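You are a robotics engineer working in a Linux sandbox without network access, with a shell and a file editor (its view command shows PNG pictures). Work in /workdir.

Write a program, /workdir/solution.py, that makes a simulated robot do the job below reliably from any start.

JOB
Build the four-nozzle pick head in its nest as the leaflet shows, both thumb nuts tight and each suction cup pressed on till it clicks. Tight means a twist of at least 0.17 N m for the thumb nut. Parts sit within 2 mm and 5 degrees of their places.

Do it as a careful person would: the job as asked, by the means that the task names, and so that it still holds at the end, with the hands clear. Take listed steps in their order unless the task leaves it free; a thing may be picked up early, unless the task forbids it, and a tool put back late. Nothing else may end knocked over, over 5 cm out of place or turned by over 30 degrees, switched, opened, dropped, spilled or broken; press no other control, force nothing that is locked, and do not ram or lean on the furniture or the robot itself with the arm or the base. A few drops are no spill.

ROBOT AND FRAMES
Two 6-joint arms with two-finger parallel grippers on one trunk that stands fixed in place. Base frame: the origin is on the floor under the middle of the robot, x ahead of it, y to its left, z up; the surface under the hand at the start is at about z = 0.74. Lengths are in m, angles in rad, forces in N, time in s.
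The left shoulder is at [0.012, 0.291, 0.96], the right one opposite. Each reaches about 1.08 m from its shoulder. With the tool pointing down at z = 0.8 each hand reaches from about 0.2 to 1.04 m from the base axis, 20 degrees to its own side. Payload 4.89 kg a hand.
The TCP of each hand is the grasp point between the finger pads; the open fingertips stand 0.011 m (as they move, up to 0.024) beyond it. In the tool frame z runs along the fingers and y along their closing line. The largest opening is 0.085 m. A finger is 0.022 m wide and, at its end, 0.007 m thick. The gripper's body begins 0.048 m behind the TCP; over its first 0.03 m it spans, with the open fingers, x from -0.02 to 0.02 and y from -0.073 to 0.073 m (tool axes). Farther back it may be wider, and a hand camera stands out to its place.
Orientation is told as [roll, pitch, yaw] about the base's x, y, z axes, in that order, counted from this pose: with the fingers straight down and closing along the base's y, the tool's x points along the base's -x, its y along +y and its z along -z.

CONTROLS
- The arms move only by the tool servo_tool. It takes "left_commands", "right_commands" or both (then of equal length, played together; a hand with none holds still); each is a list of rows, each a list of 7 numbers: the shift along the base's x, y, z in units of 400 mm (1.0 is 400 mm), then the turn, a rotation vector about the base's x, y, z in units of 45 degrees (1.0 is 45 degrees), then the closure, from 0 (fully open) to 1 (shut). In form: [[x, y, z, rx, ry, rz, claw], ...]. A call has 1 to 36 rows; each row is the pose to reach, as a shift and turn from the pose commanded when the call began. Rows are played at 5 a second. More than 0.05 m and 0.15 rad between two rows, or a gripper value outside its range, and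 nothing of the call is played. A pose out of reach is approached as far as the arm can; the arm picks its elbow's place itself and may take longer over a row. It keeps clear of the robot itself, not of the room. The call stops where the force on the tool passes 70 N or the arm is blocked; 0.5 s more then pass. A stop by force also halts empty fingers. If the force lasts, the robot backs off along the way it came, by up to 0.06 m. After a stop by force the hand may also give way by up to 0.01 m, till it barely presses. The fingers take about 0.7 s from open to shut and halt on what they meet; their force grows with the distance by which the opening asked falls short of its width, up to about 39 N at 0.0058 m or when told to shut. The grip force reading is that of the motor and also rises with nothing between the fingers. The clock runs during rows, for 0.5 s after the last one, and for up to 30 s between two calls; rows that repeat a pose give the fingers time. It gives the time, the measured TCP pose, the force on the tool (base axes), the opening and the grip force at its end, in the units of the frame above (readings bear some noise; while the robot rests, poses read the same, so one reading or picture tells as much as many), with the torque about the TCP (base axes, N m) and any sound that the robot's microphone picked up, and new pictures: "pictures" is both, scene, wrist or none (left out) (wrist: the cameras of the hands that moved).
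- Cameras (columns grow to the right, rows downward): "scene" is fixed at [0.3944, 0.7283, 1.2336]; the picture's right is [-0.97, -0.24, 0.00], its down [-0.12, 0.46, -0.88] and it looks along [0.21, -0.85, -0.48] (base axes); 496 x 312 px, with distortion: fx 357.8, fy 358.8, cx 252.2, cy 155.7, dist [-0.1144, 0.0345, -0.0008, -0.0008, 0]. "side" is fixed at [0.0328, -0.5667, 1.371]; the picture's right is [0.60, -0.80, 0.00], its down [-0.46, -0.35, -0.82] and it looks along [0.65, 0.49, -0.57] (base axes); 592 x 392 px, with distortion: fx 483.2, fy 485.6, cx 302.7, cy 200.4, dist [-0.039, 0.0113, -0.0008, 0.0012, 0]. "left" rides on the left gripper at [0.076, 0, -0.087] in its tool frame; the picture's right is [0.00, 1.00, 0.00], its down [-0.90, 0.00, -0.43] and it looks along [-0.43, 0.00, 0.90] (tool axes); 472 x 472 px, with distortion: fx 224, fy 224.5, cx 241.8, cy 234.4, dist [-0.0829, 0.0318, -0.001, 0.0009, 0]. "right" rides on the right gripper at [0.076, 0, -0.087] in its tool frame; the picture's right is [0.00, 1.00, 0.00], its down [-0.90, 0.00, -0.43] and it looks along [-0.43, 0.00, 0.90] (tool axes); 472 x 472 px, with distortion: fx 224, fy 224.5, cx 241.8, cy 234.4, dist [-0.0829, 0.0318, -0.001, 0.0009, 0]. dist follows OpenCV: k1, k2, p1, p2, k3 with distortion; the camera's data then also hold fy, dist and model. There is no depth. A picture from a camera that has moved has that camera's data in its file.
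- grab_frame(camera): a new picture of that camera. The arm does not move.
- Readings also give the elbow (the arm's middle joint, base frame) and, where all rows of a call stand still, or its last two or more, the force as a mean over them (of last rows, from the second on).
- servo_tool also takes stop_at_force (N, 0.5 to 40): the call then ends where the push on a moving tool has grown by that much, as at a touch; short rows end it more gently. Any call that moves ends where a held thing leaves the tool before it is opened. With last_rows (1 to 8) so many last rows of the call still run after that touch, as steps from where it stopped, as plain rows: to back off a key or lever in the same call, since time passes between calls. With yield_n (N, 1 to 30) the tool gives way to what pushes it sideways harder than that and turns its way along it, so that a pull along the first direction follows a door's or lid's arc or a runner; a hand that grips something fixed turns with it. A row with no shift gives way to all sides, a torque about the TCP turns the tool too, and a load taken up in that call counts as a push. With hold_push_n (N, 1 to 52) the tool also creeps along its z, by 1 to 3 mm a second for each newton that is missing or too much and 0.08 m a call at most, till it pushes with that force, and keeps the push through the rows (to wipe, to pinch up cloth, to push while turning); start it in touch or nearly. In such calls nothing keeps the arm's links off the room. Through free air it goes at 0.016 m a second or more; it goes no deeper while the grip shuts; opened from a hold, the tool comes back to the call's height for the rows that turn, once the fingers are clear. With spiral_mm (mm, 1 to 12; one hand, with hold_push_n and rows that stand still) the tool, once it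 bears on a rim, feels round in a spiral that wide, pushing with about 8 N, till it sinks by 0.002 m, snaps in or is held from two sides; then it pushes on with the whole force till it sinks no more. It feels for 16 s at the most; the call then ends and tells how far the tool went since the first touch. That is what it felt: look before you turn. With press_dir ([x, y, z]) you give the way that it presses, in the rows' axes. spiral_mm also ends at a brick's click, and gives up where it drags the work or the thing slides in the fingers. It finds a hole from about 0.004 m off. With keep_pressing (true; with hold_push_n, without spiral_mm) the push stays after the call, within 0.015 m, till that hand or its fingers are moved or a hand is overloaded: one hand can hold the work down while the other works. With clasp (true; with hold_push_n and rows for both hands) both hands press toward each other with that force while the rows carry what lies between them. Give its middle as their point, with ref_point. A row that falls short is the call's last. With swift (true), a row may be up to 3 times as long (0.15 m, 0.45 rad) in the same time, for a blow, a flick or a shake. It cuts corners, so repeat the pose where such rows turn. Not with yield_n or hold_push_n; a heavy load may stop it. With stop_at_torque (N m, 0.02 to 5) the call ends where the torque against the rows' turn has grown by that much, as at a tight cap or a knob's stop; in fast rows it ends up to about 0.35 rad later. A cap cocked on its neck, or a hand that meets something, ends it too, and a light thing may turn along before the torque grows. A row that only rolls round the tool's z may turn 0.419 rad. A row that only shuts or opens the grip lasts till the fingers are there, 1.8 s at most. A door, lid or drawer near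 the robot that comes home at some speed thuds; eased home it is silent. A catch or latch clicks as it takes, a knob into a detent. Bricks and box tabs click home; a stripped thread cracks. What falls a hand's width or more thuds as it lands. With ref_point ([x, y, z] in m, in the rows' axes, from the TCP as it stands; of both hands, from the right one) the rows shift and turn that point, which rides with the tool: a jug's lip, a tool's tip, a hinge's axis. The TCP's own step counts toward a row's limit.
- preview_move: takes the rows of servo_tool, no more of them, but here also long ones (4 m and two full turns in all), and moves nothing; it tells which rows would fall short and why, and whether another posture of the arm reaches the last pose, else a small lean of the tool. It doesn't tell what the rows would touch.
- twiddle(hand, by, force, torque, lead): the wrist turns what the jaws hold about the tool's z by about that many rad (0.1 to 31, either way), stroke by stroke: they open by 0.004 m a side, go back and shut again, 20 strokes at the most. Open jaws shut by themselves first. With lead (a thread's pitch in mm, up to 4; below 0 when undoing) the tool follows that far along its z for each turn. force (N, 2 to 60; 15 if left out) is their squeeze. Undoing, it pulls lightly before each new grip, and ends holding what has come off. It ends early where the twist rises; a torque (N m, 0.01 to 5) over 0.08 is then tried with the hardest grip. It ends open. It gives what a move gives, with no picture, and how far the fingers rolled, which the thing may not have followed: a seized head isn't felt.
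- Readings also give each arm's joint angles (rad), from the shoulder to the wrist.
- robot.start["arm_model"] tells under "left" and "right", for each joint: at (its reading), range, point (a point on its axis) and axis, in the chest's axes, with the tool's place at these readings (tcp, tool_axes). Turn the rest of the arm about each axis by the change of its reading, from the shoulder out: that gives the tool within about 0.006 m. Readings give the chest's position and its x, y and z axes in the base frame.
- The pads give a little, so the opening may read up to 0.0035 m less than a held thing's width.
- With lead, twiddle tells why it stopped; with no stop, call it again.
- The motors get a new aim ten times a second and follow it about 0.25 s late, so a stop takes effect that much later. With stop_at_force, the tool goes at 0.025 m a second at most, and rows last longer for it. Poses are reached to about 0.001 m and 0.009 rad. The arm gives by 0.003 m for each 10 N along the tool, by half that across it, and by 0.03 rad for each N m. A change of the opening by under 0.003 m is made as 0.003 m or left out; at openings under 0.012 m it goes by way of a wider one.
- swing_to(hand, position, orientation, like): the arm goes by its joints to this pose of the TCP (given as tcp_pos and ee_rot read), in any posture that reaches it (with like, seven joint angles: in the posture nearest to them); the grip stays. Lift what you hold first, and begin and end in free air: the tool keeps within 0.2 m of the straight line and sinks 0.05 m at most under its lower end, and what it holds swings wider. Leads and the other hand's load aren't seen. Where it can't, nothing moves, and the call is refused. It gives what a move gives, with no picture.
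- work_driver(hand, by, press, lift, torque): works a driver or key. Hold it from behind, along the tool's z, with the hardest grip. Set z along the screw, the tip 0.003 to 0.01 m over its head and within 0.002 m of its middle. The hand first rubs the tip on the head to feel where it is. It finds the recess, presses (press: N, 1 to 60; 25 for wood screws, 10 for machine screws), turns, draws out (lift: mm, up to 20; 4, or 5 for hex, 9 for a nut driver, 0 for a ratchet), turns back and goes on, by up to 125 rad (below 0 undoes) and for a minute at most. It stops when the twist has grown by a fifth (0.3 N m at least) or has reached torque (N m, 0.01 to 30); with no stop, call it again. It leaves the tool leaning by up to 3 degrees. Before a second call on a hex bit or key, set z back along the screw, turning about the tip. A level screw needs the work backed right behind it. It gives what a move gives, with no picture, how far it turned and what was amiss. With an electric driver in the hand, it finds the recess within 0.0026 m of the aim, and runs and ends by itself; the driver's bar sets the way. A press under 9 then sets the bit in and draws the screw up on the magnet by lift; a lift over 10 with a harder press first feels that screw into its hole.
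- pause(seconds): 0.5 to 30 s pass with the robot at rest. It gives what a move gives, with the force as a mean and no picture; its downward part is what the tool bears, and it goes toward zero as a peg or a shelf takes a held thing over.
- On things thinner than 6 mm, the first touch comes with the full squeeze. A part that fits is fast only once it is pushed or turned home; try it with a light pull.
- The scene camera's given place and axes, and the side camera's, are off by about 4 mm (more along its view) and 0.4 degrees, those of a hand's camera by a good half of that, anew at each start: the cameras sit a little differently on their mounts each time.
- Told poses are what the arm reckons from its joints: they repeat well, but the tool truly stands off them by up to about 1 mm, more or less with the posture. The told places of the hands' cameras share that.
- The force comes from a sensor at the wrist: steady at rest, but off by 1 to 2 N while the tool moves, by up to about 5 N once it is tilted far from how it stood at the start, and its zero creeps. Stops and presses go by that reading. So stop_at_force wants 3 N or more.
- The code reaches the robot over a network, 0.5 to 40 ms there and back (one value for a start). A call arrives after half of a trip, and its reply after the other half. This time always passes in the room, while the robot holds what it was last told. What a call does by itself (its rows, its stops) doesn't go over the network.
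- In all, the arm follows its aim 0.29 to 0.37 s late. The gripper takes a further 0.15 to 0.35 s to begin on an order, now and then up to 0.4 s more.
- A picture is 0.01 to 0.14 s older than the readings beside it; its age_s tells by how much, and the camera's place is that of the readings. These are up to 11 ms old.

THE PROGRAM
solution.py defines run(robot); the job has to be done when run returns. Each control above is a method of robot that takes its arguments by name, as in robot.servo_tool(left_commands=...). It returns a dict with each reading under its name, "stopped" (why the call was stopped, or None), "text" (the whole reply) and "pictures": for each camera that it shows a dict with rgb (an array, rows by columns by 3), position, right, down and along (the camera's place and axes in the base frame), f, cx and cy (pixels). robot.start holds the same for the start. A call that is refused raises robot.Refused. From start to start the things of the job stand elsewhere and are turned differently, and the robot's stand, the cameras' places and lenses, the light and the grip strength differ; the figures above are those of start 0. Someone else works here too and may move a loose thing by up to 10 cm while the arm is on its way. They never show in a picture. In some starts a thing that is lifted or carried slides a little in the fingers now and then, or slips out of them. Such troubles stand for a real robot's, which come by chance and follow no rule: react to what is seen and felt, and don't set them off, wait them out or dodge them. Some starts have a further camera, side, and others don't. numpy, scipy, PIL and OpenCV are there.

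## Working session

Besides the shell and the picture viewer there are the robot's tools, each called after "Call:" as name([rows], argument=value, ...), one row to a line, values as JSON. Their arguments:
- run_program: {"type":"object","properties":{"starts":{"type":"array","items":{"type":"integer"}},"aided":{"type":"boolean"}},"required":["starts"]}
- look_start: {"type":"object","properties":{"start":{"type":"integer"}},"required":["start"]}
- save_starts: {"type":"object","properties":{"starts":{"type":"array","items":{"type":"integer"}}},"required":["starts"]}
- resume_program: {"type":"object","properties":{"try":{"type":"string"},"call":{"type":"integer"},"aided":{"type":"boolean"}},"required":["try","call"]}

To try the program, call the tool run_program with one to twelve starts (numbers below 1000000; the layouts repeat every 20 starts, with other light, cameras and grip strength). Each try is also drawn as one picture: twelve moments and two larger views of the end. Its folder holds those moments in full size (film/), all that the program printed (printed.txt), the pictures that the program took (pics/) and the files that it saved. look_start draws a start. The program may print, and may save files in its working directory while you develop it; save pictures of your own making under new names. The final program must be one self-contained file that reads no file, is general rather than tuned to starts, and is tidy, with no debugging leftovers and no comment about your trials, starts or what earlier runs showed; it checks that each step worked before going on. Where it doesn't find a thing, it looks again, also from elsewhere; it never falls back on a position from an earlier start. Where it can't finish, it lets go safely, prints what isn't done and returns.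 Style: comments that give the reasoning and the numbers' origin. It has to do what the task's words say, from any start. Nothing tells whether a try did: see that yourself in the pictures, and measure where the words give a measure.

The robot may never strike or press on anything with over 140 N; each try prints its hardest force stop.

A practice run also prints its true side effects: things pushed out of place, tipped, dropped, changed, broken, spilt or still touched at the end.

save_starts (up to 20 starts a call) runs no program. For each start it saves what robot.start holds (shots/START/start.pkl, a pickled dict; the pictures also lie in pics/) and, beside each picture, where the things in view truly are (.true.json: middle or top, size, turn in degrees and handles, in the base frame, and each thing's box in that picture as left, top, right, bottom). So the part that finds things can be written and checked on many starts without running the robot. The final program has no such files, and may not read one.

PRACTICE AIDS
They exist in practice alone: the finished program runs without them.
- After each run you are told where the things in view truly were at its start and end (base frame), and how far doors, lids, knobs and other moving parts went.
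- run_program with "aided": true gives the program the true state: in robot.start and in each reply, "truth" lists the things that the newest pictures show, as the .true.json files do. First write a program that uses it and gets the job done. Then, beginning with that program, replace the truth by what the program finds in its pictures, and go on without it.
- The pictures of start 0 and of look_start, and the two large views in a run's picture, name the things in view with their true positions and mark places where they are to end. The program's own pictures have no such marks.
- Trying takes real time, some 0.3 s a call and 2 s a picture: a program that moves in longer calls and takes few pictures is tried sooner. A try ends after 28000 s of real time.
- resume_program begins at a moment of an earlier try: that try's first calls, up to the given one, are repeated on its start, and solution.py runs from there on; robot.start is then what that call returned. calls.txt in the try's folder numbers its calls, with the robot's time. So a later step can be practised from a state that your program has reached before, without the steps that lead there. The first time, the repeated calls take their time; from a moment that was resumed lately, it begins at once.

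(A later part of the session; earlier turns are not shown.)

Call:
run_program(starts=[2005,2001,2008,2010,2013,2016,1102,1107,1115,107])

```text
start 2005: the program ran to its end; ended at 889 s after 451 calls; force stops 0; side effects: none; picture: runs/020_start2005/film.png
truly, at the start (base frame, m): manifold block middle [0.828, -0.111, 0.777], turned 82.0 degrees; guide bush middle [0.592, -0.035, 0.753], turned 33.0 degrees; nozzle shaft middle [0.684, 0.166, 0.777], turned -119.0 degrees; guide bush middle [0.534, -0.097, 0.753], turned 63.0 degrees; nozzle shaft middle [0.663, 0.13, 0.777], turned -119.0 degrees; guide bush middle [0.703, -0.084, 0.763], turned 135.0 degrees; nozzle shaft middle [0.643, 0.093, 0.777], turned -119.0 degrees; guide bush middle [0.859, 0.089, 0.753], turned 98.0 degrees; nozzle shaft middle [0.622, 0.056, 0.777], turned -119.0 degrees; spacer sleeve middle [0.57, -0.297, 0.757], turned 21.0 degrees; spacer sleeve middle [0.489, -0.286, 0.747], turned -82.0 degrees; keeper bar middle [0.521, -0.287, 0.744], turned -84.0 degrees; suction cup middle [0.577, -0.088, 0.751], turned 137.0 degrees; suction cup middle [0.617, -0.254, 0.751], turned 39.0 degrees; suction cup middle [0.841, 0.038, 0.751], turned -129.0 degrees; suction cup middle [0.705, -0.264, 0.76], turned 123.0 degrees
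truly, at the end (base frame, m): manifold block middle [0.705, -0.06, 0.787], turned 90.0 degrees; guide bush middle [0.705, -0.021, 0.773], turned 31.0 degrees; nozzle shaft middle [0.705, -0.073, 0.797], turned -119.0 degrees; guide bush middle [0.705, -0.047, 0.773], turned 63.0 degrees; nozzle shaft middle [0.662, 0.134, 0.766], turned 180.0 degrees; guide bush middle [0.705, -0.073, 0.773], turned 132.0 degrees; nozzle shaft middle [0.705, -0.046, 0.797], turned -115.0 degrees; guide bush middle [0.705, -0.099, 0.773], turned 99.0 degrees; nozzle shaft middle [0.705, -0.021, 0.797], turned -119.0 degrees; spacer sleeve middle [0.57, -0.297, 0.757], turned 21.0 degrees; spacer sleeve middle [0.489, -0.286, 0.747], turned -82.0 degrees; keeper bar middle [0.521, -0.287, 0.744], turned -84.0 degrees; suction cup middle [0.577, -0.088, 0.751], turned 137.0 degrees; suction cup middle [0.617, -0.254, 0.751], turned 39.0 degrees; suction cup middle [0.841, 0.038, 0.751], turned -129.0 degrees; suction cup middle [0.705, -0.264, 0.76], turned 123.0 degrees
the shaft did not go home; trying again
the fingers missed the shaft; trying again
there was no room to take the shaft; trying again
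there was no room to take the shaft; trying again
the fingers missed the shaft; trying again
there was no room to take the shaft; trying again
the shaft is not where it was; trying again
Not fitted: shaft, sleeve, sleeve, bar, nut, nut, black cup, black cup, blue cup, blue cup

start 2001: the program ran to its end; ended at 1257 s after 547 calls; force stops 0; side effects: none; picture: runs/020_start2001/film.png
truly, at the start (base frame, m): manifold block middle [0.722, 0.112, 0.777], turned 68.0 degrees; guide bush middle [0.537, 0.278, 0.753], turned -136.0 degrees; nozzle shaft middle [0.631, 0.335, 0.777], turned -90.0 degrees; guide bush middle [0.651, 0.089, 0.748], turned -93.0 degrees; nozzle shaft middle [0.631, 0.293, 0.777], turned -90.0 degrees; guide bush middle [0.437, 0.116, 0.753], turned 54.0 degrees; nozzle shaft middle [0.631, 0.251, 0.777], turned -90.0 degrees; guide bush middle [0.612, -0.172, 0.758], turned 131.0 degrees; nozzle shaft middle [0.631, 0.209, 0.777], turned -90.0 degrees; spacer sleeve middle [0.537, 0.13, 0.757], turned -152.0 degrees; spacer sleeve middle [0.378, -0.116, 0.757], turned 22.0 degrees; keeper bar middle [0.511, 0.268, 0.744], turned 79.0 degrees; suction cup middle [0.608, 0.048, 0.761], turned -169.0 degrees; suction cup middle [0.532, -0.055, 0.751], turned 46.0 degrees; suction cup middle [0.425, 0.015, 0.751], turned -61.0 degrees; suction cup middle [0.661, -0.153, 0.747], turned -76.0 degrees
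truly, at the end (base frame, m): manifold block middle [0.605, 0.04, 0.787], turned 90.0 degrees; guide bush middle [0.604, 0.053, 0.773], turned -54.0 degrees; nozzle shaft middle [0.604, 0.001, 0.797], turned 105.0 degrees; guide bush middle [0.605, 0.027, 0.773], turned -59.0 degrees; nozzle shaft middle [0.438, 0.017, 0.747], turned -11.0 degrees; guide bush middle [0.605, 0.079, 0.773], turned 54.0 degrees; nozzle shaft middle [0.604, 0.054, 0.797], turned -90.0 degrees; guide bush middle [0.605, 0.001, 0.773], turned 167.0 degrees; nozzle shaft middle [0.605, 0.079, 0.797], turned -90.0 degrees; spacer sleeve middle [0.605, 0.116, 0.791], turned -149.0 degrees; spacer sleeve middle [0.605, -0.036, 0.791], turned 22.0 degrees; keeper bar middle [0.605, 0.04, 0.812], turned 90.0 degrees; suction cup middle [0.459, -0.075, 0.751], turned -169.0 degrees; suction cup middle [0.525, -0.06, 0.751], turned 53.0 degrees; suction cup middle [0.423, 0.015, 0.751], turned -62.0 degrees; suction cup middle [0.662, -0.153, 0.747], turned -76.0 degrees
the bush did not go home; trying again
the bush is not plain to see in its place; trying again
the right hand was stopped: stopped in row 7 (right hand): the held thing left the tool; the commanded pose is now the measured one; trying again
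the shaft is not plain to see in its place; trying again
there was no room to take the shaft; trying again
the shaft is not where it was; trying again
the shaft is not plain to see in its place; trying again
the fingers met something at the black cup; trying again
the fingers met something at the black cup; trying again
the fingers met something at the black cup; trying again
the fingers met something at the black cup; trying again
the fingers met something at the black cup; trying again
the fingers met something at the black cup; trying again
the fingers met something at the black cup; trying again
the fingers met something at the black cup; trying again
the fingers met something at the black cup; trying again
Not fitted: black cup, black cup, blue cup, blue cup

start 2008: the program ran to its end; ended at 885 s after 339 calls; force stops 0; side effects: none; picture: runs/020_start2008/film.png
truly, at the start (base frame, m): manifold block middle [0.773, -0.149, 0.777], turned 111.0 degrees; guide bush middle [0.527, 0.163, 0.748], turned 11.0 degrees; nozzle shaft middle [0.63, 0.341, 0.777], turned -94.0 degrees; guide bush middle [0.765, 0.08, 0.753], turned -100.0 degrees; nozzle shaft middle [0.627, 0.3, 0.777], turned -94.0 degrees; guide bush middle [0.589, 0.424, 0.753], turned 59.0 degrees; nozzle shaft middle [0.624, 0.258, 0.777], turned -94.0 degrees; guide bush middle [0.737, 0.191, 0.753], turned -110.0 degrees; nozzle shaft middle [0.622, 0.216, 0.777], turned -94.0 degrees; spacer sleeve middle [0.528, -0.18, 0.757], turned 2.0 degrees; spacer sleeve middle [0.516, 0.008, 0.757], turned -134.0 degrees; keeper bar middle [0.49, 0.074, 0.744], turned -126.0 degrees; suction cup middle [0.774, -0.352, 0.751], turned -88.0 degrees; suction cup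 middle [0.505, -0.079, 0.751], turned -105.0 degrees; suction cup middle [0.504, 0.093, 0.759], turned -172.0 degrees; suction cup middle [0.654, -0.223, 0.76], turned -56.0 degrees
truly, at the end (base frame, m): manifold block middle [0.655, 0.04, 0.787], turned 90.0 degrees; guide bush middle [0.655, 0.001, 0.773], turned 36.0 degrees; nozzle shaft middle [0.655, 0.0, 0.797], turned -92.0 degrees; guide bush middle [0.655, 0.079, 0.773], turned -103.0 degrees; nozzle shaft middle [0.655, 0.027, 0.797], turned -96.0 degrees; guide bush middle [0.655, 0.027, 0.773], turned 55.0 degrees; nozzle shaft middle [0.655, 0.053, 0.797], turned -96.0 degrees; guide bush middle [0.655, 0.053, 0.773], turned -113.0 degrees; nozzle shaft middle [0.655, 0.079, 0.797], turned -98.0 degrees; spacer sleeve middle [0.655, -0.036, 0.791], turned 4.0 degrees; spacer sleeve middle [0.655, 0.116, 0.791], turned -135.0 degrees; keeper bar middle [0.656, 0.039, 0.812], turned -90.0 degrees; suction cup middle [0.655, 0.027, 0.831], turned -88.0 degrees; suction cup middle [0.655, 0.053, 0.832], turned -105.0 degrees; suction cup middle [0.655, 0.079, 0.832], turned -168.0 degrees; suction cup middle [0.655, 0.001, 0.831], turned -56.0 degrees
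the nut is not plain to see in its place; trying again
The pick head is built.

start 2010: the program ran to its end; ended at 1493 s after 708 calls; force stops 0; side effects: none; picture: runs/020_start2010/film.png
truly, at the start (base frame, m): manifold block middle [0.667, -0.004, 0.777], turned 102.0 degrees; guide bush middle [0.458, 0.17, 0.753], turned 82.0 degrees; nozzle shaft middle [0.64, 0.263, 0.777], turned -94.0 degrees; guide bush middle [0.478, 0.116, 0.753], turned 102.0 degrees; nozzle shaft middle [0.637, 0.221, 0.777], turned -94.0 degrees; guide bush middle [0.522, 0.301, 0.753], turned 46.0 degrees; nozzle shaft middle [0.634, 0.179, 0.777], turned -94.0 degrees; guide bush middle [0.523, -0.185, 0.753], turned 30.0 degrees; nozzle shaft middle [0.631, 0.137, 0.777], turned -94.0 degrees; spacer sleeve middle [0.54, -0.105, 0.757], turned -13.0 degrees; spacer sleeve middle [0.508, 0.01, 0.757], turned -116.0 degrees; keeper bar middle [0.463, -0.155, 0.744], turned -84.0 degrees; suction cup middle [0.635, -0.237, 0.76], turned 91.0 degrees; suction cup middle [0.488, -0.025, 0.751], turned -18.0 degrees; suction cup middle [0.604, -0.024, 0.761], turned 176.0 degrees; suction cup middle [0.624, -0.436, 0.751], turned -23.0 degrees
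truly, at the end (base frame, m): manifold block middle [0.605, -0.06, 0.787], turned 90.0 degrees; guide bush middle [0.606, -0.047, 0.773], turned 83.0 degrees; nozzle shaft middle [0.606, -0.073, 0.797], turned -93.0 degrees; guide bush middle [0.605, -0.099, 0.773], turned -178.0 degrees; nozzle shaft middle [0.606, -0.047, 0.797], turned -94.0 degrees; guide bush middle [0.606, -0.073, 0.773], turned 49.0 degrees; nozzle shaft middle [0.605, -0.099, 0.797], turned 147.0 degrees; guide bush middle [0.605, -0.021, 0.773], turned 33.0 degrees; nozzle shaft middle [0.506, -0.018, 0.747], turned 156.0 degrees; spacer sleeve middle [0.606, -0.136, 0.791], turned 15.0 degrees; spacer sleeve middle [0.606, 0.016, 0.791], turned -115.0 degrees; keeper bar middle [0.605, -0.06, 0.812], turned -90.0 degrees; suction cup middle [0.635, -0.237, 0.76], turned 91.0 degrees; suction cup middle [0.488, -0.025, 0.751], turned -18.0 degrees; suction cup middle [0.429, 0.032, 0.751], turned 165.0 degrees; suction cup middle [0.624, -0.436, 0.751], turned -23.0 degrees
the right hand was stopped: stopped in row 8 (right hand): the held thing left the tool; the commanded pose is now the measured one; trying again
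the shaft is not plain to see in its place; trying again
there was no room to take the shaft; trying again
the shaft is not plain to see in its place; trying again
the nut is not where it was; trying again
the black cup did not click; trying again
the black cup did not click; trying again
the black cup did not click; trying again
the black cup did not click; trying again
the black cup did not click; trying again
the black cup did not click; trying again
the black cup is not plain to see in its place; trying again
the black cup did not click; trying again
the black cup did not click; trying again
Not fitted: black cup, black cup, blue cup, blue cup

start 2013: the program ran to its end; ended at 903 s after 373 calls; force stops 0; side effects: none; picture: runs/020_start2013/film.png
truly, at the start (base frame, m): manifold block middle [0.511, 0.069, 0.777], turned -163.0 degrees; guide bush middle [0.517, 0.225, 0.753], turned -63.0 degrees; nozzle shaft middle [0.771, 0.254, 0.777], turned -122.0 degrees; guide bush middle [0.656, 0.362, 0.753], turned 46.0 degrees; nozzle shaft middle [0.749, 0.218, 0.777], turned -122.0 degrees; guide bush middle [0.652, 0.255, 0.753], turned 151.0 degrees; nozzle shaft middle [0.726, 0.183, 0.777], turned -122.0 degrees; guide bush middle [0.711, -0.121, 0.753], turned 45.0 degrees; nozzle shaft middle [0.704, 0.147, 0.777], turned -122.0 degrees; spacer sleeve middle [0.726, 0.086, 0.757], turned 158.0 degrees; spacer sleeve middle [0.568, -0.128, 0.757], turned -115.0 degrees; keeper bar middle [0.526, -0.037, 0.744], turned 19.0 degrees; suction cup middle [0.896, -0.314, 0.751], turned -176.0 degrees; suction cup middle [0.653, -0.056, 0.761], turned -154.0 degrees; suction cup middle [0.793, -0.194, 0.751], turned -91.0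 degrees; suction cup middle [0.511, -0.308, 0.751], turned 147.0 degrees
truly, at the end (base frame, m): manifold block middle [0.655, -0.01, 0.787], turned -90.0 degrees; guide bush middle [0.655, -0.023, 0.773], turned -62.0 degrees; nozzle shaft middle [0.655, -0.049, 0.797], turned -122.0 degrees; guide bush middle [0.655, -0.049, 0.773], turned 47.0 degrees; nozzle shaft middle [0.655, -0.023, 0.797], turned -121.0 degrees; guide bush middle [0.655, 0.003, 0.773], turned 151.0 degrees; nozzle shaft middle [0.656, 0.003, 0.797], turned -124.0 degrees; guide bush middle [0.655, 0.029, 0.773], turned 44.0 degrees; nozzle shaft middle [0.655, 0.028, 0.797], turned -134.0 degrees; spacer sleeve middle [0.655, 0.066, 0.791], turned 158.0 degrees; spacer sleeve middle [0.655, -0.086, 0.791], turned -116.0 degrees; keeper bar middle [0.655, -0.011, 0.812], turned 90.0 degrees; suction cup middle [0.655, -0.023, 0.831], turned 156.0 degrees; suction cup middle [0.656, 0.003, 0.831], turned -154.0 degrees; suction cup middle [0.655, 0.029, 0.832], turned -91.0 degrees; suction cup middle [0.655, -0.049, 0.831], turned 147.0 degrees
the right hand was stopped: stopped in row 7 (right hand): the held thing left the tool; the commanded pose is now the measured one; trying again
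the right hand was stopped: stopped in row 6 (right hand): the held thing left the tool; the commanded pose is now the measured one; trying again
the right hand was stopped: stopped in row 5 (right hand): the held thing left the tool; the commanded pose is now the measured one; trying again
the right hand was stopped: stopped in row 6 (right hand): the held thing left the tool; the commanded pose is now the measured one; trying again
The pick head is built.

start 2016: the program ran to its end; ended at 831 s after 289 calls; force stops 0; side effects: none; picture: runs/020_start2016/film.png
truly, at the start (base frame, m): manifold block middle [0.849, -0.074, 0.777], turned -86.0 degrees; guide bush middle [0.811, 0.249, 0.753], turned 137.0 degrees; nozzle shaft middle [0.781, 0.185, 0.777], turned -90.0 degrees; guide bush middle [0.746, -0.002, 0.763], turned -169.0 degrees; nozzle shaft middle [0.781, 0.143, 0.777], turned -90.0 degrees; guide bush middle [0.689, 0.174, 0.753], turned 12.0 degrees; nozzle shaft middle [0.781, 0.101, 0.777], turned -90.0 degrees; guide bush middle [0.823, 0.209, 0.753], turned 77.0 degrees; nozzle shaft middle [0.781, 0.059, 0.777], turned -90.0 degrees; spacer sleeve middle [0.854, -0.405, 0.757], turned -133.0 degrees; spacer sleeve middle [0.84, -0.496, 0.757], turned -5.0 degrees; keeper bar middle [0.599, -0.094, 0.744], turned 169.0 degrees; suction cup middle [0.625, -0.181, 0.751], turned -77.0 degrees; suction cup middle [0.581, -0.339, 0.751], turned 10.0 degrees; suction cup middle [0.916, -0.428, 0.751], turned -147.0 degrees; suction cup middle [0.829, -0.455, 0.751], turned 30.0 degrees
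truly, at the end (base frame, m): manifold block middle [0.755, -0.11, 0.787], turned -90.0 degrees; guide bush middle [0.755, -0.149, 0.773], turned 138.0 degrees; nozzle shaft middle [0.755, -0.148, 0.797], turned -91.0 degrees; guide bush middle [0.755, -0.071, 0.773], turned -165.0 degrees; nozzle shaft middle [0.755, -0.123, 0.797], turned -91.0 degrees; guide bush middle [0.755, -0.097, 0.773], turned -74.0 degrees; nozzle shaft middle [0.755, -0.096, 0.797], turned -89.0 degrees; guide bush middle [0.755, -0.123, 0.773], turned 107.0 degrees; nozzle shaft middle [0.755, -0.071, 0.797], turned -89.0 degrees; spacer sleeve middle [0.755, -0.033, 0.791], turned -133.0 degrees; spacer sleeve middle [0.755, -0.185, 0.791], turned -3.0 degrees; keeper bar middle [0.755, -0.109, 0.812], turned 90.0 degrees; suction cup middle [0.755, -0.071, 0.831], turned -77.0 degrees; suction cup middle [0.755, -0.096, 0.831], turned 11.0 degrees; suction cup middle [0.755, -0.123, 0.831], turned -146.0 degrees; suction cup middle [0.755, -0.149, 0.831], turned 29.0 degrees
the nut is not plain to see in its place; trying again
The pick head is built.

start 1102: the program ran to its end; ended at 959 s after 386 calls; force stops 0; side effects: none; picture: runs/020_start1102/film.png
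truly, at the start (base frame, m): manifold block middle [0.774, 0.022, 0.777], turned 110.0 degrees; guide bush middle [0.747, 0.311, 0.753], turned 179.0 degrees; nozzle shaft middle [0.642, 0.33, 0.777], turned -88.0 degrees; guide bush middle [0.483, 0.119, 0.753], turned -76.0 degrees; nozzle shaft middle [0.643, 0.288, 0.777], turned -88.0 degrees; guide bush middle [0.519, 0.272, 0.753], turned 117.0 degrees; nozzle shaft middle [0.644, 0.246, 0.777], turned -88.0 degrees; guide bush middle [0.658, 0.384, 0.753], turned 73.0 degrees; nozzle shaft middle [0.645, 0.204, 0.777], turned -88.0 degrees; spacer sleeve middle [0.492, -0.341, 0.757], turned 65.0 degrees; spacer sleeve middle [0.819, -0.189, 0.757], turned 39.0 degrees; keeper bar middle [0.499, -0.067, 0.744], turned 165.0 degrees; suction cup middle [0.78, -0.309, 0.751], turned -20.0 degrees; suction cup middle [0.576, -0.005, 0.751], turned 133.0 degrees; suction cup middle [0.605, 0.048, 0.748], turned 88.0 degrees; suction cup middle [0.535, 0.041, 0.751], turned -174.0 degrees
truly, at the end (base frame, m): manifold block middle [0.655, 0.04, 0.787], turned 90.0 degrees; guide bush middle [0.655, 0.053, 0.773], turned 178.0 degrees; nozzle shaft middle [0.655, 0.001, 0.797], turned -83.0 degrees; guide bush middle [0.655, 0.001, 0.773], turned -82.0 degrees; nozzle shaft middle [0.655, 0.027, 0.797], turned -89.0 degrees; guide bush middle [0.655, 0.079, 0.773], turned 117.0 degrees; nozzle shaft middle [0.655, 0.053, 0.797], turned -89.0 degrees; guide bush middle [0.655, 0.027, 0.773], turned 73.0 degrees; nozzle shaft middle [0.656, 0.08, 0.797], turned -89.0 degrees; spacer sleeve middle [0.655, -0.036, 0.791], turned 64.0 degrees; spacer sleeve middle [0.655, 0.116, 0.791], turned 39.0 degrees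; keeper bar middle [0.655, 0.04, 0.812], turned 90.0 degrees; suction cup middle [0.655, 0.08, 0.831], turned -18.0 degrees; suction cup middle [0.655, 0.053, 0.831], turned 88.0 degrees; suction cup middle [0.655, 0.027, 0.831], turned 164.0 degrees; suction cup middle [0.655, 0.001, 0.831], turned 93.0 degrees
sabotage; trying again
sabotage; trying again
the left hand was stopped: stopped in row 7 (left hand): the held thing left the tool; the commanded pose is now the measured one; trying again
The pick head is built.

start 1107: the program ran to its end; ended at 844 s after 335 calls; force stops 0; side effects: none; picture: runs/020_start1107/film.png
truly, at the start (base frame, m): manifold block middle [0.69, 0.052, 0.777], turned -114.0 degrees; guide bush middle [0.474, 0.166, 0.761], turned 10.0 degrees; nozzle shaft middle [0.635, 0.308, 0.777], turned -93.0 degrees; guide bush middle [0.669, 0.364, 0.753], turned 22.0 degrees; nozzle shaft middle [0.633, 0.266, 0.777], turned -93.0 degrees; guide bush middle [0.582, 0.399, 0.753], turned -99.0 degrees; nozzle shaft middle [0.631, 0.224, 0.777], turned -93.0 degrees; guide bush middle [0.49, -0.023, 0.753], turned 174.0 degrees; nozzle shaft middle [0.628, 0.182, 0.777], turned -93.0 degrees; spacer sleeve middle [0.761, -0.091, 0.757], turned -20.0 degrees; spacer sleeve middle [0.413, -0.106, 0.757], turned -80.0 degrees; keeper bar middle [0.394, 0.155, 0.744], turned 16.0 degrees; suction cup middle [0.698, -0.11, 0.751], turned 115.0 degrees; suction cup middle [0.494, -0.277, 0.751], turned 89.0 degrees; suction cup middle [0.784, -0.165, 0.751], turned 32.0 degrees; suction cup middle [0.419, -0.196, 0.751], turned -8.0 degrees
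truly, at the end (base frame, m): manifold block middle [0.605, 0.04, 0.787], turned -90.0 degrees; guide bush middle [0.605, 0.053, 0.773], turned 9.0 degrees; nozzle shaft middle [0.605, 0.001, 0.797], turned -94.0 degrees; guide bush middle [0.605, 0.027, 0.773], turned 21.0 degrees; nozzle shaft middle [0.605, 0.027, 0.797], turned -94.0 degrees; guide bush middle [0.605, 0.001, 0.773], turned -100.0 degrees; nozzle shaft middle [0.605, 0.053, 0.797], turned -94.0 degrees; guide bush middle [0.605, 0.079, 0.773], turned 174.0 degrees; nozzle shaft middle [0.605, 0.079, 0.797], turned -94.0 degrees; spacer sleeve middle [0.605, 0.116, 0.791], turned -21.0 degrees; spacer sleeve middle [0.605, -0.036, 0.791], turned -80.0 degrees; keeper bar middle [0.605, 0.039, 0.812], turned 90.0 degrees; suction cup middle [0.605, 0.079, 0.831], turned 115.0 degrees; suction cup middle [0.605, 0.001, 0.831], turned 89.0 degrees; suction cup middle [0.605, 0.027, 0.831], turned 32.0 degrees; suction cup middle [0.605, 0.053, 0.831], turned -18.0 degrees
sabotage; trying again
sabotage; trying again
the nut is not where it was; trying again
sabotage; trying again
The pick head is built.

start 1115: the program ran to its end; ended at 1115 s after 462 calls; force stops 0; side effects: none; picture: runs/020_start1115/film.png
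truly, at the start (base frame, m): manifold block middle [0.747, 0.1, 0.777], turned -96.0 degrees; guide bush middle [0.622, 0.431, 0.753], turned 17.0 degrees; nozzle shaft middle [0.53, 0.372, 0.777], turned -62.0 degrees; guide bush middle [0.69, 0.201, 0.753], turned -160.0 degrees; nozzle shaft middle [0.55, 0.335, 0.777], turned -62.0 degrees; guide bush middle [0.424, -0.015, 0.753], turned -102.0 degrees; nozzle shaft middle [0.569, 0.298, 0.777], turned -62.0 degrees; guide bush middle [0.59, -0.087, 0.758], turned 5.0 degrees; nozzle shaft middle [0.589, 0.261, 0.777], turned -62.0 degrees; spacer sleeve middle [0.522, 0.084, 0.757], turned 21.0 degrees; spacer sleeve middle [0.488, -0.349, 0.757], turned 59.0 degrees; keeper bar middle [0.418, -0.092, 0.744], turned -122.0 degrees; suction cup middle [0.552, -0.302, 0.751], turned 162.0 degrees; suction cup middle [0.653, 0.015, 0.747], turned -87.0 degrees; suction cup middle [0.604, -0.145, 0.76], turned 159.0 degrees; suction cup middle [0.74, -0.08, 0.751], turned -145.0 degrees
truly, at the end (base frame, m): manifold block middle [0.605, 0.04, 0.787], turned 90.0 degrees; guide bush middle [0.605, 0.027, 0.773], turned 17.0 degrees; nozzle shaft middle [0.605, 0.002, 0.797], turned -63.0 degrees; guide bush middle [0.605, 0.079, 0.773], turned -161.0 degrees; nozzle shaft middle [0.606, 0.027, 0.797], turned -66.0 degrees; guide bush middle [0.605, 0.053, 0.773], turned -102.0 degrees; nozzle shaft middle [0.605, 0.054, 0.797], turned -59.0 degrees; guide bush middle [0.605, 0.001, 0.773], turned -89.0 degrees; nozzle shaft middle [0.606, 0.079, 0.797], turned -63.0 degrees; spacer sleeve middle [0.605, 0.116, 0.791], turned 21.0 degrees; spacer sleeve middle [0.605, -0.036, 0.791], turned 44.0 degrees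; keeper bar middle [0.605, 0.041, 0.812], turned -90.0 degrees; suction cup middle [0.605, 0.027, 0.832], turned 163.0 degrees; suction cup middle [0.605, 0.002, 0.831], turned 46.0 degrees; suction cup middle [0.605, 0.079, 0.831], turned 161.0 degrees; suction cup middle [0.605, 0.054, 0.831], turned -144.0 degrees
sabotage; trying again
sabotage; trying again
the fingers missed the bush; trying again
the fingers missed the bush; trying again
sabotage; trying again
sabotage; trying again
the nut is not where it was; trying again
sabotage; trying again
sabotage; trying again
The pick head is built.

start 107: the program ran to its end; ended at 782 s after 283 calls; force stops 0; side effects: none; picture: runs/020_start107/film.png
truly, at the start (base frame, m): manifold block middle [0.69, 0.052, 0.777], turned -114.0 degrees; guide bush middle [0.474, 0.166, 0.761], turned 10.0 degrees; nozzle shaft middle [0.635, 0.308, 0.777], turned -93.0 degrees; guide bush middle [0.669, 0.364, 0.753], turned 22.0 degrees; nozzle shaft middle [0.633, 0.266, 0.777], turned -93.0 degrees; guide bush middle [0.582, 0.399, 0.753], turned -99.0 degrees; nozzle shaft middle [0.631, 0.224, 0.777], turned -93.0 degrees; guide bush middle [0.49, -0.023, 0.753], turned 174.0 degrees; nozzle shaft middle [0.628, 0.182, 0.777], turned -93.0 degrees; spacer sleeve middle [0.761, -0.091, 0.757], turned -20.0 degrees; spacer sleeve middle [0.413, -0.106, 0.757], turned -80.0 degrees; keeper bar middle [0.394, 0.155, 0.744], turned 16.0 degrees; suction cup middle [0.698, -0.11, 0.751], turned 115.0 degrees; suction cup middle [0.494, -0.277, 0.751], turned 89.0 degrees; suction cup middle [0.784, -0.165, 0.751], turned 32.0 degrees; suction cup middle [0.419, -0.196, 0.751], turned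 -8.0 degrees
truly, at the end (base frame, m): manifold block middle [0.605, 0.04, 0.787], turned -90.0 degrees; guide bush middle [0.606, 0.053, 0.773], turned 9.0 degrees; nozzle shaft middle [0.605, 0.001, 0.797], turned -93.0 degrees; guide bush middle [0.606, 0.027, 0.773], turned 21.0 degrees; nozzle shaft middle [0.606, 0.027, 0.797], turned -93.0 degrees; guide bush middle [0.606, 0.001, 0.773], turned -99.0 degrees; nozzle shaft middle [0.606, 0.053, 0.797], turned -94.0 degrees; guide bush middle [0.606, 0.079, 0.773], turned 174.0 degrees; nozzle shaft middle [0.605, 0.079, 0.797], turned -93.0 degrees; spacer sleeve middle [0.605, 0.116, 0.791], turned -20.0 degrees; spacer sleeve middle [0.605, -0.036, 0.791], turned -80.0 degrees; keeper bar middle [0.605, 0.04, 0.812], turned 90.0 degrees; suction cup middle [0.605, 0.079, 0.831], turned 115.0 degrees; suction cup middle [0.605, 0.001, 0.831], turned 89.0 degrees; suction cup middle [0.605, 0.027, 0.832], turned 43.0 degrees; suction cup middle [0.606, 0.053, 0.831], turned -9.0 degrees
the nut is not where it was; trying again
The pick head is built.
```

```bash
cd /workdir && awk '/STEP 5 /,/STEP 9 /' runs/020_start2001/dev.txt | cut -c1-200
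```

```text
#222 20s ==== STEP 5 shaft 222
#227 20s hover shaft left [0 0 0] 0.521
#229 20s grip shaft [-0.23 -0.447 0.512] 8
#231 20s tap 0 [0.249 -0.435 -0.1] [-0.2 0 1.3] stopped in row 1 (left hand): touch
#234 20s follow [-0.094 -0.008 0]
#236 21s seated shaft [0.7 0.61 0.5 0.47 0.36 0.33 0.32 0.23 0.2 0.19]
#236 21s ==== STEP 6 shaft 236
#239 21s hover shaft left [0 0 0] 0.585
#241 21s grip shaft [0.198 0.053 0.112] 8
#243 21s tap 0 [-0.344 -0.131 -0.1] [0.1 -0.6 0.6] stopped in row 1 (left hand): touch
#246 21s follow [-0.072 -0.295 0]
#248 21s seated shaft [0.66 0.58 0.46 0.41 0.37 0.32 0.26 0.21 0.18 0.14]
#248 21s ==== STEP 7 shaft 248
#248 21s SLIDE shaft -4.35 1.29
#251 21s hover shaft left [0 0 0] 0.594
#253 21s grip shaft [-0.175 -0.091 -0.025] 8
#255 21s tap 0 [0.451 -0.138 22.53] [-0.4 -0.4 0.5] stopped in row 1 (left hand): touch
#256 21s tap 3 [-0.549 1.162 22.13] [-0.3 0 0.4] stopped in row 4 (left hand): touch
#257 21s tap -3 [0.051 -1.238 21.93] [-0.1 -0.3 1.9] stopped in row 4 (left hand): touch
#258 21s tap 5 [-0.049 1.662 21.33] [-0.6 -0.1 1.3] stopped in row 4 (left hand): touch
#259 21s tap -5 [0.151 -1.538 21.43] [-0.4 -0.3 1.3] stopped in row 5 (left hand): touch
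#260 21s tap 1.5 [-0.649 0.162 21.13] [-0.4 0.1 1] stopped in row 4 (left hand): touch
#261 21s tap -1.5 [0.951 -0.338 21.33] [-0.3 0.1 1.5] stopped in row 4 (left hand): touch
#262 21s tap 7 [-0.449 1.962 7.829] [-0.1 -0.1 1.4] stopped in row 5 (left hand): touch
#265 21s follow [-0.001 -0.145 0]
#267 22s seated shaft [0.44 0.36 0.37 0.35 0.34 0.31 0.31 0.31 0.32 0.28]
#267 22s ==== STEP 8 shaft 267
#267 22s SLIDE shaft 2.62 4.56
#270 22s hover shaft left [0 0 0] 0.649
#272 22s grip shaft [-0.047 0.376 0.171] 8
#274 22s tap 0 [0.611 -0.426 26.22] [-0.1 -0.7 1.1] stopped in row 1 (left hand): touch
#275 22s tap 3 [-0.489 1.174 26.32] [-0.2 -0.8 0.8] stopped in row 4 (left hand): touch
#276 22s tap -3 [0.511 -1.026 25.92] [-0.3 -0.8 0.5] stopped in row 4 (left hand): touch
#277 22s tap 5 [-0.089 1.874 25.92] [-0.1 -0.4 0.4] stopped in row 4 (left hand): touch
#278 22s tap -5 [0.011 -1.826 12.42] [-0.6 -1.5 0.3] stopped in row 5 (left hand): touch
#279 22s tap 1.5 [-0.189 0.974 24.52] [-0.4 -0.1 0] stopped in row 4 (left hand): touch
#280 22s tap -1.5 [-0.689 -1.126 12.02] [-0.3 -1.6 1] stopped in row 4 (left hand): touch
#281 22s tap 7 [0.911 2.474 24.92] [-0.4 -0.3 0.6] stopped in row 5 (left hand): touch
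#282 22s tap -7 [-0.289 -2.026 21.32] [0.1 -0.7 -0.4] stopped in row 6 (left hand): touch
#283 22s tap 4 [0.111 0.774 21.52] [-0.4 -1.1 0.7] stopped in row 5 (left hand): touch
#284 22s tap -4 [-0.089 -1.026 13.72] [-0.3 -1.8 0] stopped in row 4 (left hand): touch
#285 22s tap 0 [0.311 -0.126 12.72] [-0.6 -0.9 -0.6] stopped in row 4 (left hand): touch
#286 22s tap 0 [0.811 0.474 13.22] [-0.1 -1.4 -0.3] stopped in row 4 (left hand): touch
#287 22s tap 0 [-0.389 -0.226 12.42] [-0.3 -2.1 0.5] stopped in row 4 (left hand): touch
#288 22s tap 0 [0.011 0.874 11.92] [-0.1 -0.6 -1.3] stopped in row 4 (left hand): touch
#289 22s tap 0 [-0.489 0.374 3.224] [-0.3 -0.6 -0.5] stopped in row 4 (left hand): touch
#292 22s follow [0.252 0.774 0]
#294 22s seated shaft [0.17 0.19 0.17 0.13 0.11 0.12 0.1 0.07 0.05 0.07]
#294 22s PRINT the shaft is not plain to see in its place; trying again
#300 22s seated shaft [0.22 0.16 0.14 0.14 0.13 0.16 0.12 0.13 0.14 0.14]
#312 36s inspect shaft [0.602 -0.028 0.777] [-0.045 0.929 0.368] 0.439
#312 37s SHOVE shaft [0.6 0.003 0.79] [0.623 0.004 0.812] [0.576 -0.011 0.812]
#325 50s PRINT there was no room to take the shaft; trying again
#329 51s inspect shaft [0.512 0 0.747] [0.355 -0.935 0] 0.591
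#329 52s ASIDE shaft [0.512 0 0.747] [0.355 -0.935 0] -> [0.538 0.015 0.748] [-1 -0 0]
#332 52s hover shaft left [-0.225 -0.312 0] 0.516
#334 52s grip shaft [0.27 -0.073 0.02] 14.4
#337 52s tap 0 [0.067 -0.333 -0.305] [0.2 -0.2 1.2] stopped in row 1 (left hand): touch
#340 52s placed shaft [0.538 0.014 0.748] 0.527
#344 53s inspect shaft [0.538 0.015 0.747] [-1 -0.031 0] 0.562
#344 53s ASIDE shaft [0.538 0.015 0.747] [-1 -0.031 0] -> [0.631 0.335 0.744] [-0 -0 1]
#347 53s hover shaft left [0.001 0.09 0] 0.28
#347 53s PRINT the shaft is not where it was; trying again
#355 54s ASIDE shaft [0.538 0.014 0.747] [-1 -0.009 0] -> [0.631 0.335 0.744] [-0 -0 1]
#358 54s hover shaft left [0.248 0.525 0] 0.273
#360 54s grip shaft [0.157 0.202 -0.081] 7.6
#363 54s tap 0 [-0.285 -0.097 0.675] [1.4 -0.8 1.8] stopped in row 1 (left hand): touch
#366 54s placed shaft [0.631 0.335 0.744] 0.444
#366 54s PRINT the shaft is not plain to see in its place; trying again
#377 54s hover shaft left [0 0 0] 0.634
#379 54s grip shaft [-0.085 0.48 -0.088] 7.6
#381 54s tap 0 [0.585 -0.325 -0.2] [-0.4 -0.4 0.9] stopped in row 1 (left hand): touch
#384 54s follow [-0.047 0.755 0]
#386 54s seated shaft [0.64 0.57 0.48 0.44 0.36 0.36 0.27 0.2 0.17 0.16]
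#386 54s ==== STEP 9 sleeve 386
```

```bash
cd /workdir && awk '/STEP 5 /,/STEP 9 /' runs/020_start2010/dev.txt | cut -c1-200
```

```text
#171 18s ==== STEP 5 shaft 171
#171 18s SLIDE shaft 4.42 2.05
#174 18s hover shaft left [0 0 0] 0.548
#176 18s grip shaft [0.307 -0.28 -0.369] 8.1
#178 18s tap 0 [0.061 -0.335 23.51] [0.5 -0.6 0.7] stopped in row 1 (left hand): touch
#179 18s tap 3 [0.261 0.965 23.41] [0.2 -0.2 0.8] stopped in row 4 (left hand): touch
#180 18s tap -3 [-0.339 -0.535 22.71] [0.3 -0.2 1.1] stopped in row 4 (left hand): touch
#181 18s tap 5 [0.261 1.165 23.11] [0.3 -0.3 1.3] stopped in row 4 (left hand): touch
#182 18s tap -5 [-0.339 -0.935 10.11] [0.1 -0.6 0.2] stopped in row 5 (left hand): touch
#183 18s tap 1.5 [-0.039 -0.235 22.81] [0.5 -0.3 0.8] stopped in row 4 (left hand): touch
#184 18s tap -1.5 [-0.739 0.265 9.909] [0.5 -0.6 0.1] stopped in row 4 (left hand): touch
#185 18s tap 7 [0.961 1.365 22.51] [0.4 0.1 1.1] stopped in row 5 (left hand): touch
#186 18s tap -7 [-0.439 -1.835 6.809] [0.7 -0.5 -0.3] stopped in row 6 (left hand): touch
#189 18s follow [0.002 -0.318 0]
#191 19s seated shaft [0.21 0.1 0.11 0.09 0.08 0.04 0.11 0.09 0.07 0.06]
#191 19s PRINT the shaft is not plain to see in its place; trying again
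#197 19s seated shaft [0.22 0.18 0.13 0.14 0.13 0.18 0.15 0.15 0.15 0.16]
#205 31s SLIDE shaft -4.85 4.65
#208 31s hover shaft left [0 0 0] 0.597
#210 31s grip shaft [-0.244 -0.611 0.243] 8.1
#212 31s tap 0 [-0.04 -0.198 22.13] [0.9 -0.4 -0.5] stopped in row 1 (left hand): touch
#213 31s tap 3 [0.16 -1.398 9.329] [0.4 -1.8 0.7] stopped in row 4 (left hand): touch
#214 31s tap -3 [-0.04 0.902 7.829] [0.9 -1.6 0.5] stopped in row 4 (left hand): touch
#217 31s follow [0.46 0.274 0]
#219 31s seated shaft [0.45 0.38 0.35 0.27 0.34 0.4 0.37 0.39 0.34 0.37]
#219 31s ==== STEP 6 shaft 219
#222 31s hover shaft left [0 0 0] 0.524
#224 31s grip shaft [0.206 -0.08 0.019] 8.1
#226 31s tap 0 [-0.282 -0.284 31.2] [0.7 -0.7 1.5] stopped in row 1 (left hand): touch
#227 31s tap 3 [-0.282 -0.584 21.7] [0.2 -0.6 1.2] stopped in row 4 (left hand): touch
#228 31s tap -3 [1.018 1.216 21.7] [0.4 0.3 1.8] stopped in row 4 (left hand): touch
#229 31s tap 5 [-0.482 -1.584 21.8] [0.1 -0.8 0.9] stopped in row 4 (left hand): touch
#230 31s tap -5 [0.318 1.116 21.6] [0.2 0 1.3] stopped in row 5 (left hand): touch
#231 31s tap 1.5 [-0.382 0.216 21.3] [0.8 -0.3 0.7] stopped in row 4 (left hand): touch
#232 31s tap -1.5 [0.518 0.116 -0.4] [0.3 0 0.9] stopped in row 4 (left hand): touch
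#235 31s follow [0.223 0.504 0]
#237 32s seated shaft [0.66 0.59 0.46 0.45 0.39 0.36 0.32 0.19 0.19 0.17]
#237 32s ==== STEP 7 shaft 237
#240 32s hover shaft left [0 0 0] 0.586
#242 32s grip shaft [-0.245 -0.269 0.619] 8.1
#244 32s tap 0 [0.095 -0.147 -0.1] [0.4 -1 1.5] stopped in row 1 (left hand): touch
#247 32s follow [-0.204 -0.571 0]
#249 32s seated shaft [0.64 0.63 0.49 0.39 0.38 0.3 0.31 0.17 0.16 0.15]
#249 32s ==== STEP 8 shaft 249
#253 33s inspect shaft [0.577 -0.022 0.762] [-0.005 -1 0] 0.166
#258 34s inspect shaft [0.611 -0.099 0.803] [0.166 0.89 -0.425] 0.372
#266 46s PRINT there was no room to take the shaft; trying again
#271 47s inspect shaft [0.523 0.084 0.747] [-0.436 -0.9 0] 0.726
#271 47s ASIDE shaft [0.523 0.084 0.747] [-0.436 -0.9 0] -> [0.504 0.125 0.747] [-0.436 -0.9 0]
#274 48s hover shaft left [-0.023 -0.012 0] 0.547
#276 48s grip shaft [-0.259 -0.631 0.219] 65.9
#278 48s tap 0 [0.303 -0.05 -0.131] [0.4 -0.8 0.3] stopped in row 1 (left hand): touch
#281 48s placed shaft [0.504 0.125 0.747] 0.051
#281 48s PRINT the shaft is not plain to see in its place; trying again
#293 59s inspect shaft [0.498 0.128 0.747] [-0.434 -0.901 -0] 0.722
#293 59s ASIDE shaft [0.498 0.128 0.747] [-0.434 -0.901 -0] -> [0.64 0.263 0.744] [0 0 1]
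#296 59s hover shaft left [-0.043 0.146 0] 0.32
#298 59s grip shaft [-0.485 0.047 -0.673] 8.1
#301 59s tap 0 [0.126 -0.094 -0.056] [1.9 0.4 1.3] stopped in row 1 (left hand): touch
#304 59s placed shaft [0.64 0.263 0.744] 0.719
#307 59s hover shaft left [0 0 0] 0.592
#309 59s grip shaft [-0.264 0.004 0.419] 8.1
#311 59s tap 0 [0.185 -0.535 -0.4] [0.9 -0.4 2] stopped in row 1 (left hand): touch
#314 59s follow [0.118 0.153 0]
#316 59s seated shaft [0.6 0.46 0.45 0.39 0.31 0.31 0.29 0.15 0.19 0.14]
#316 59s ==== STEP 9 sleeve 316
```

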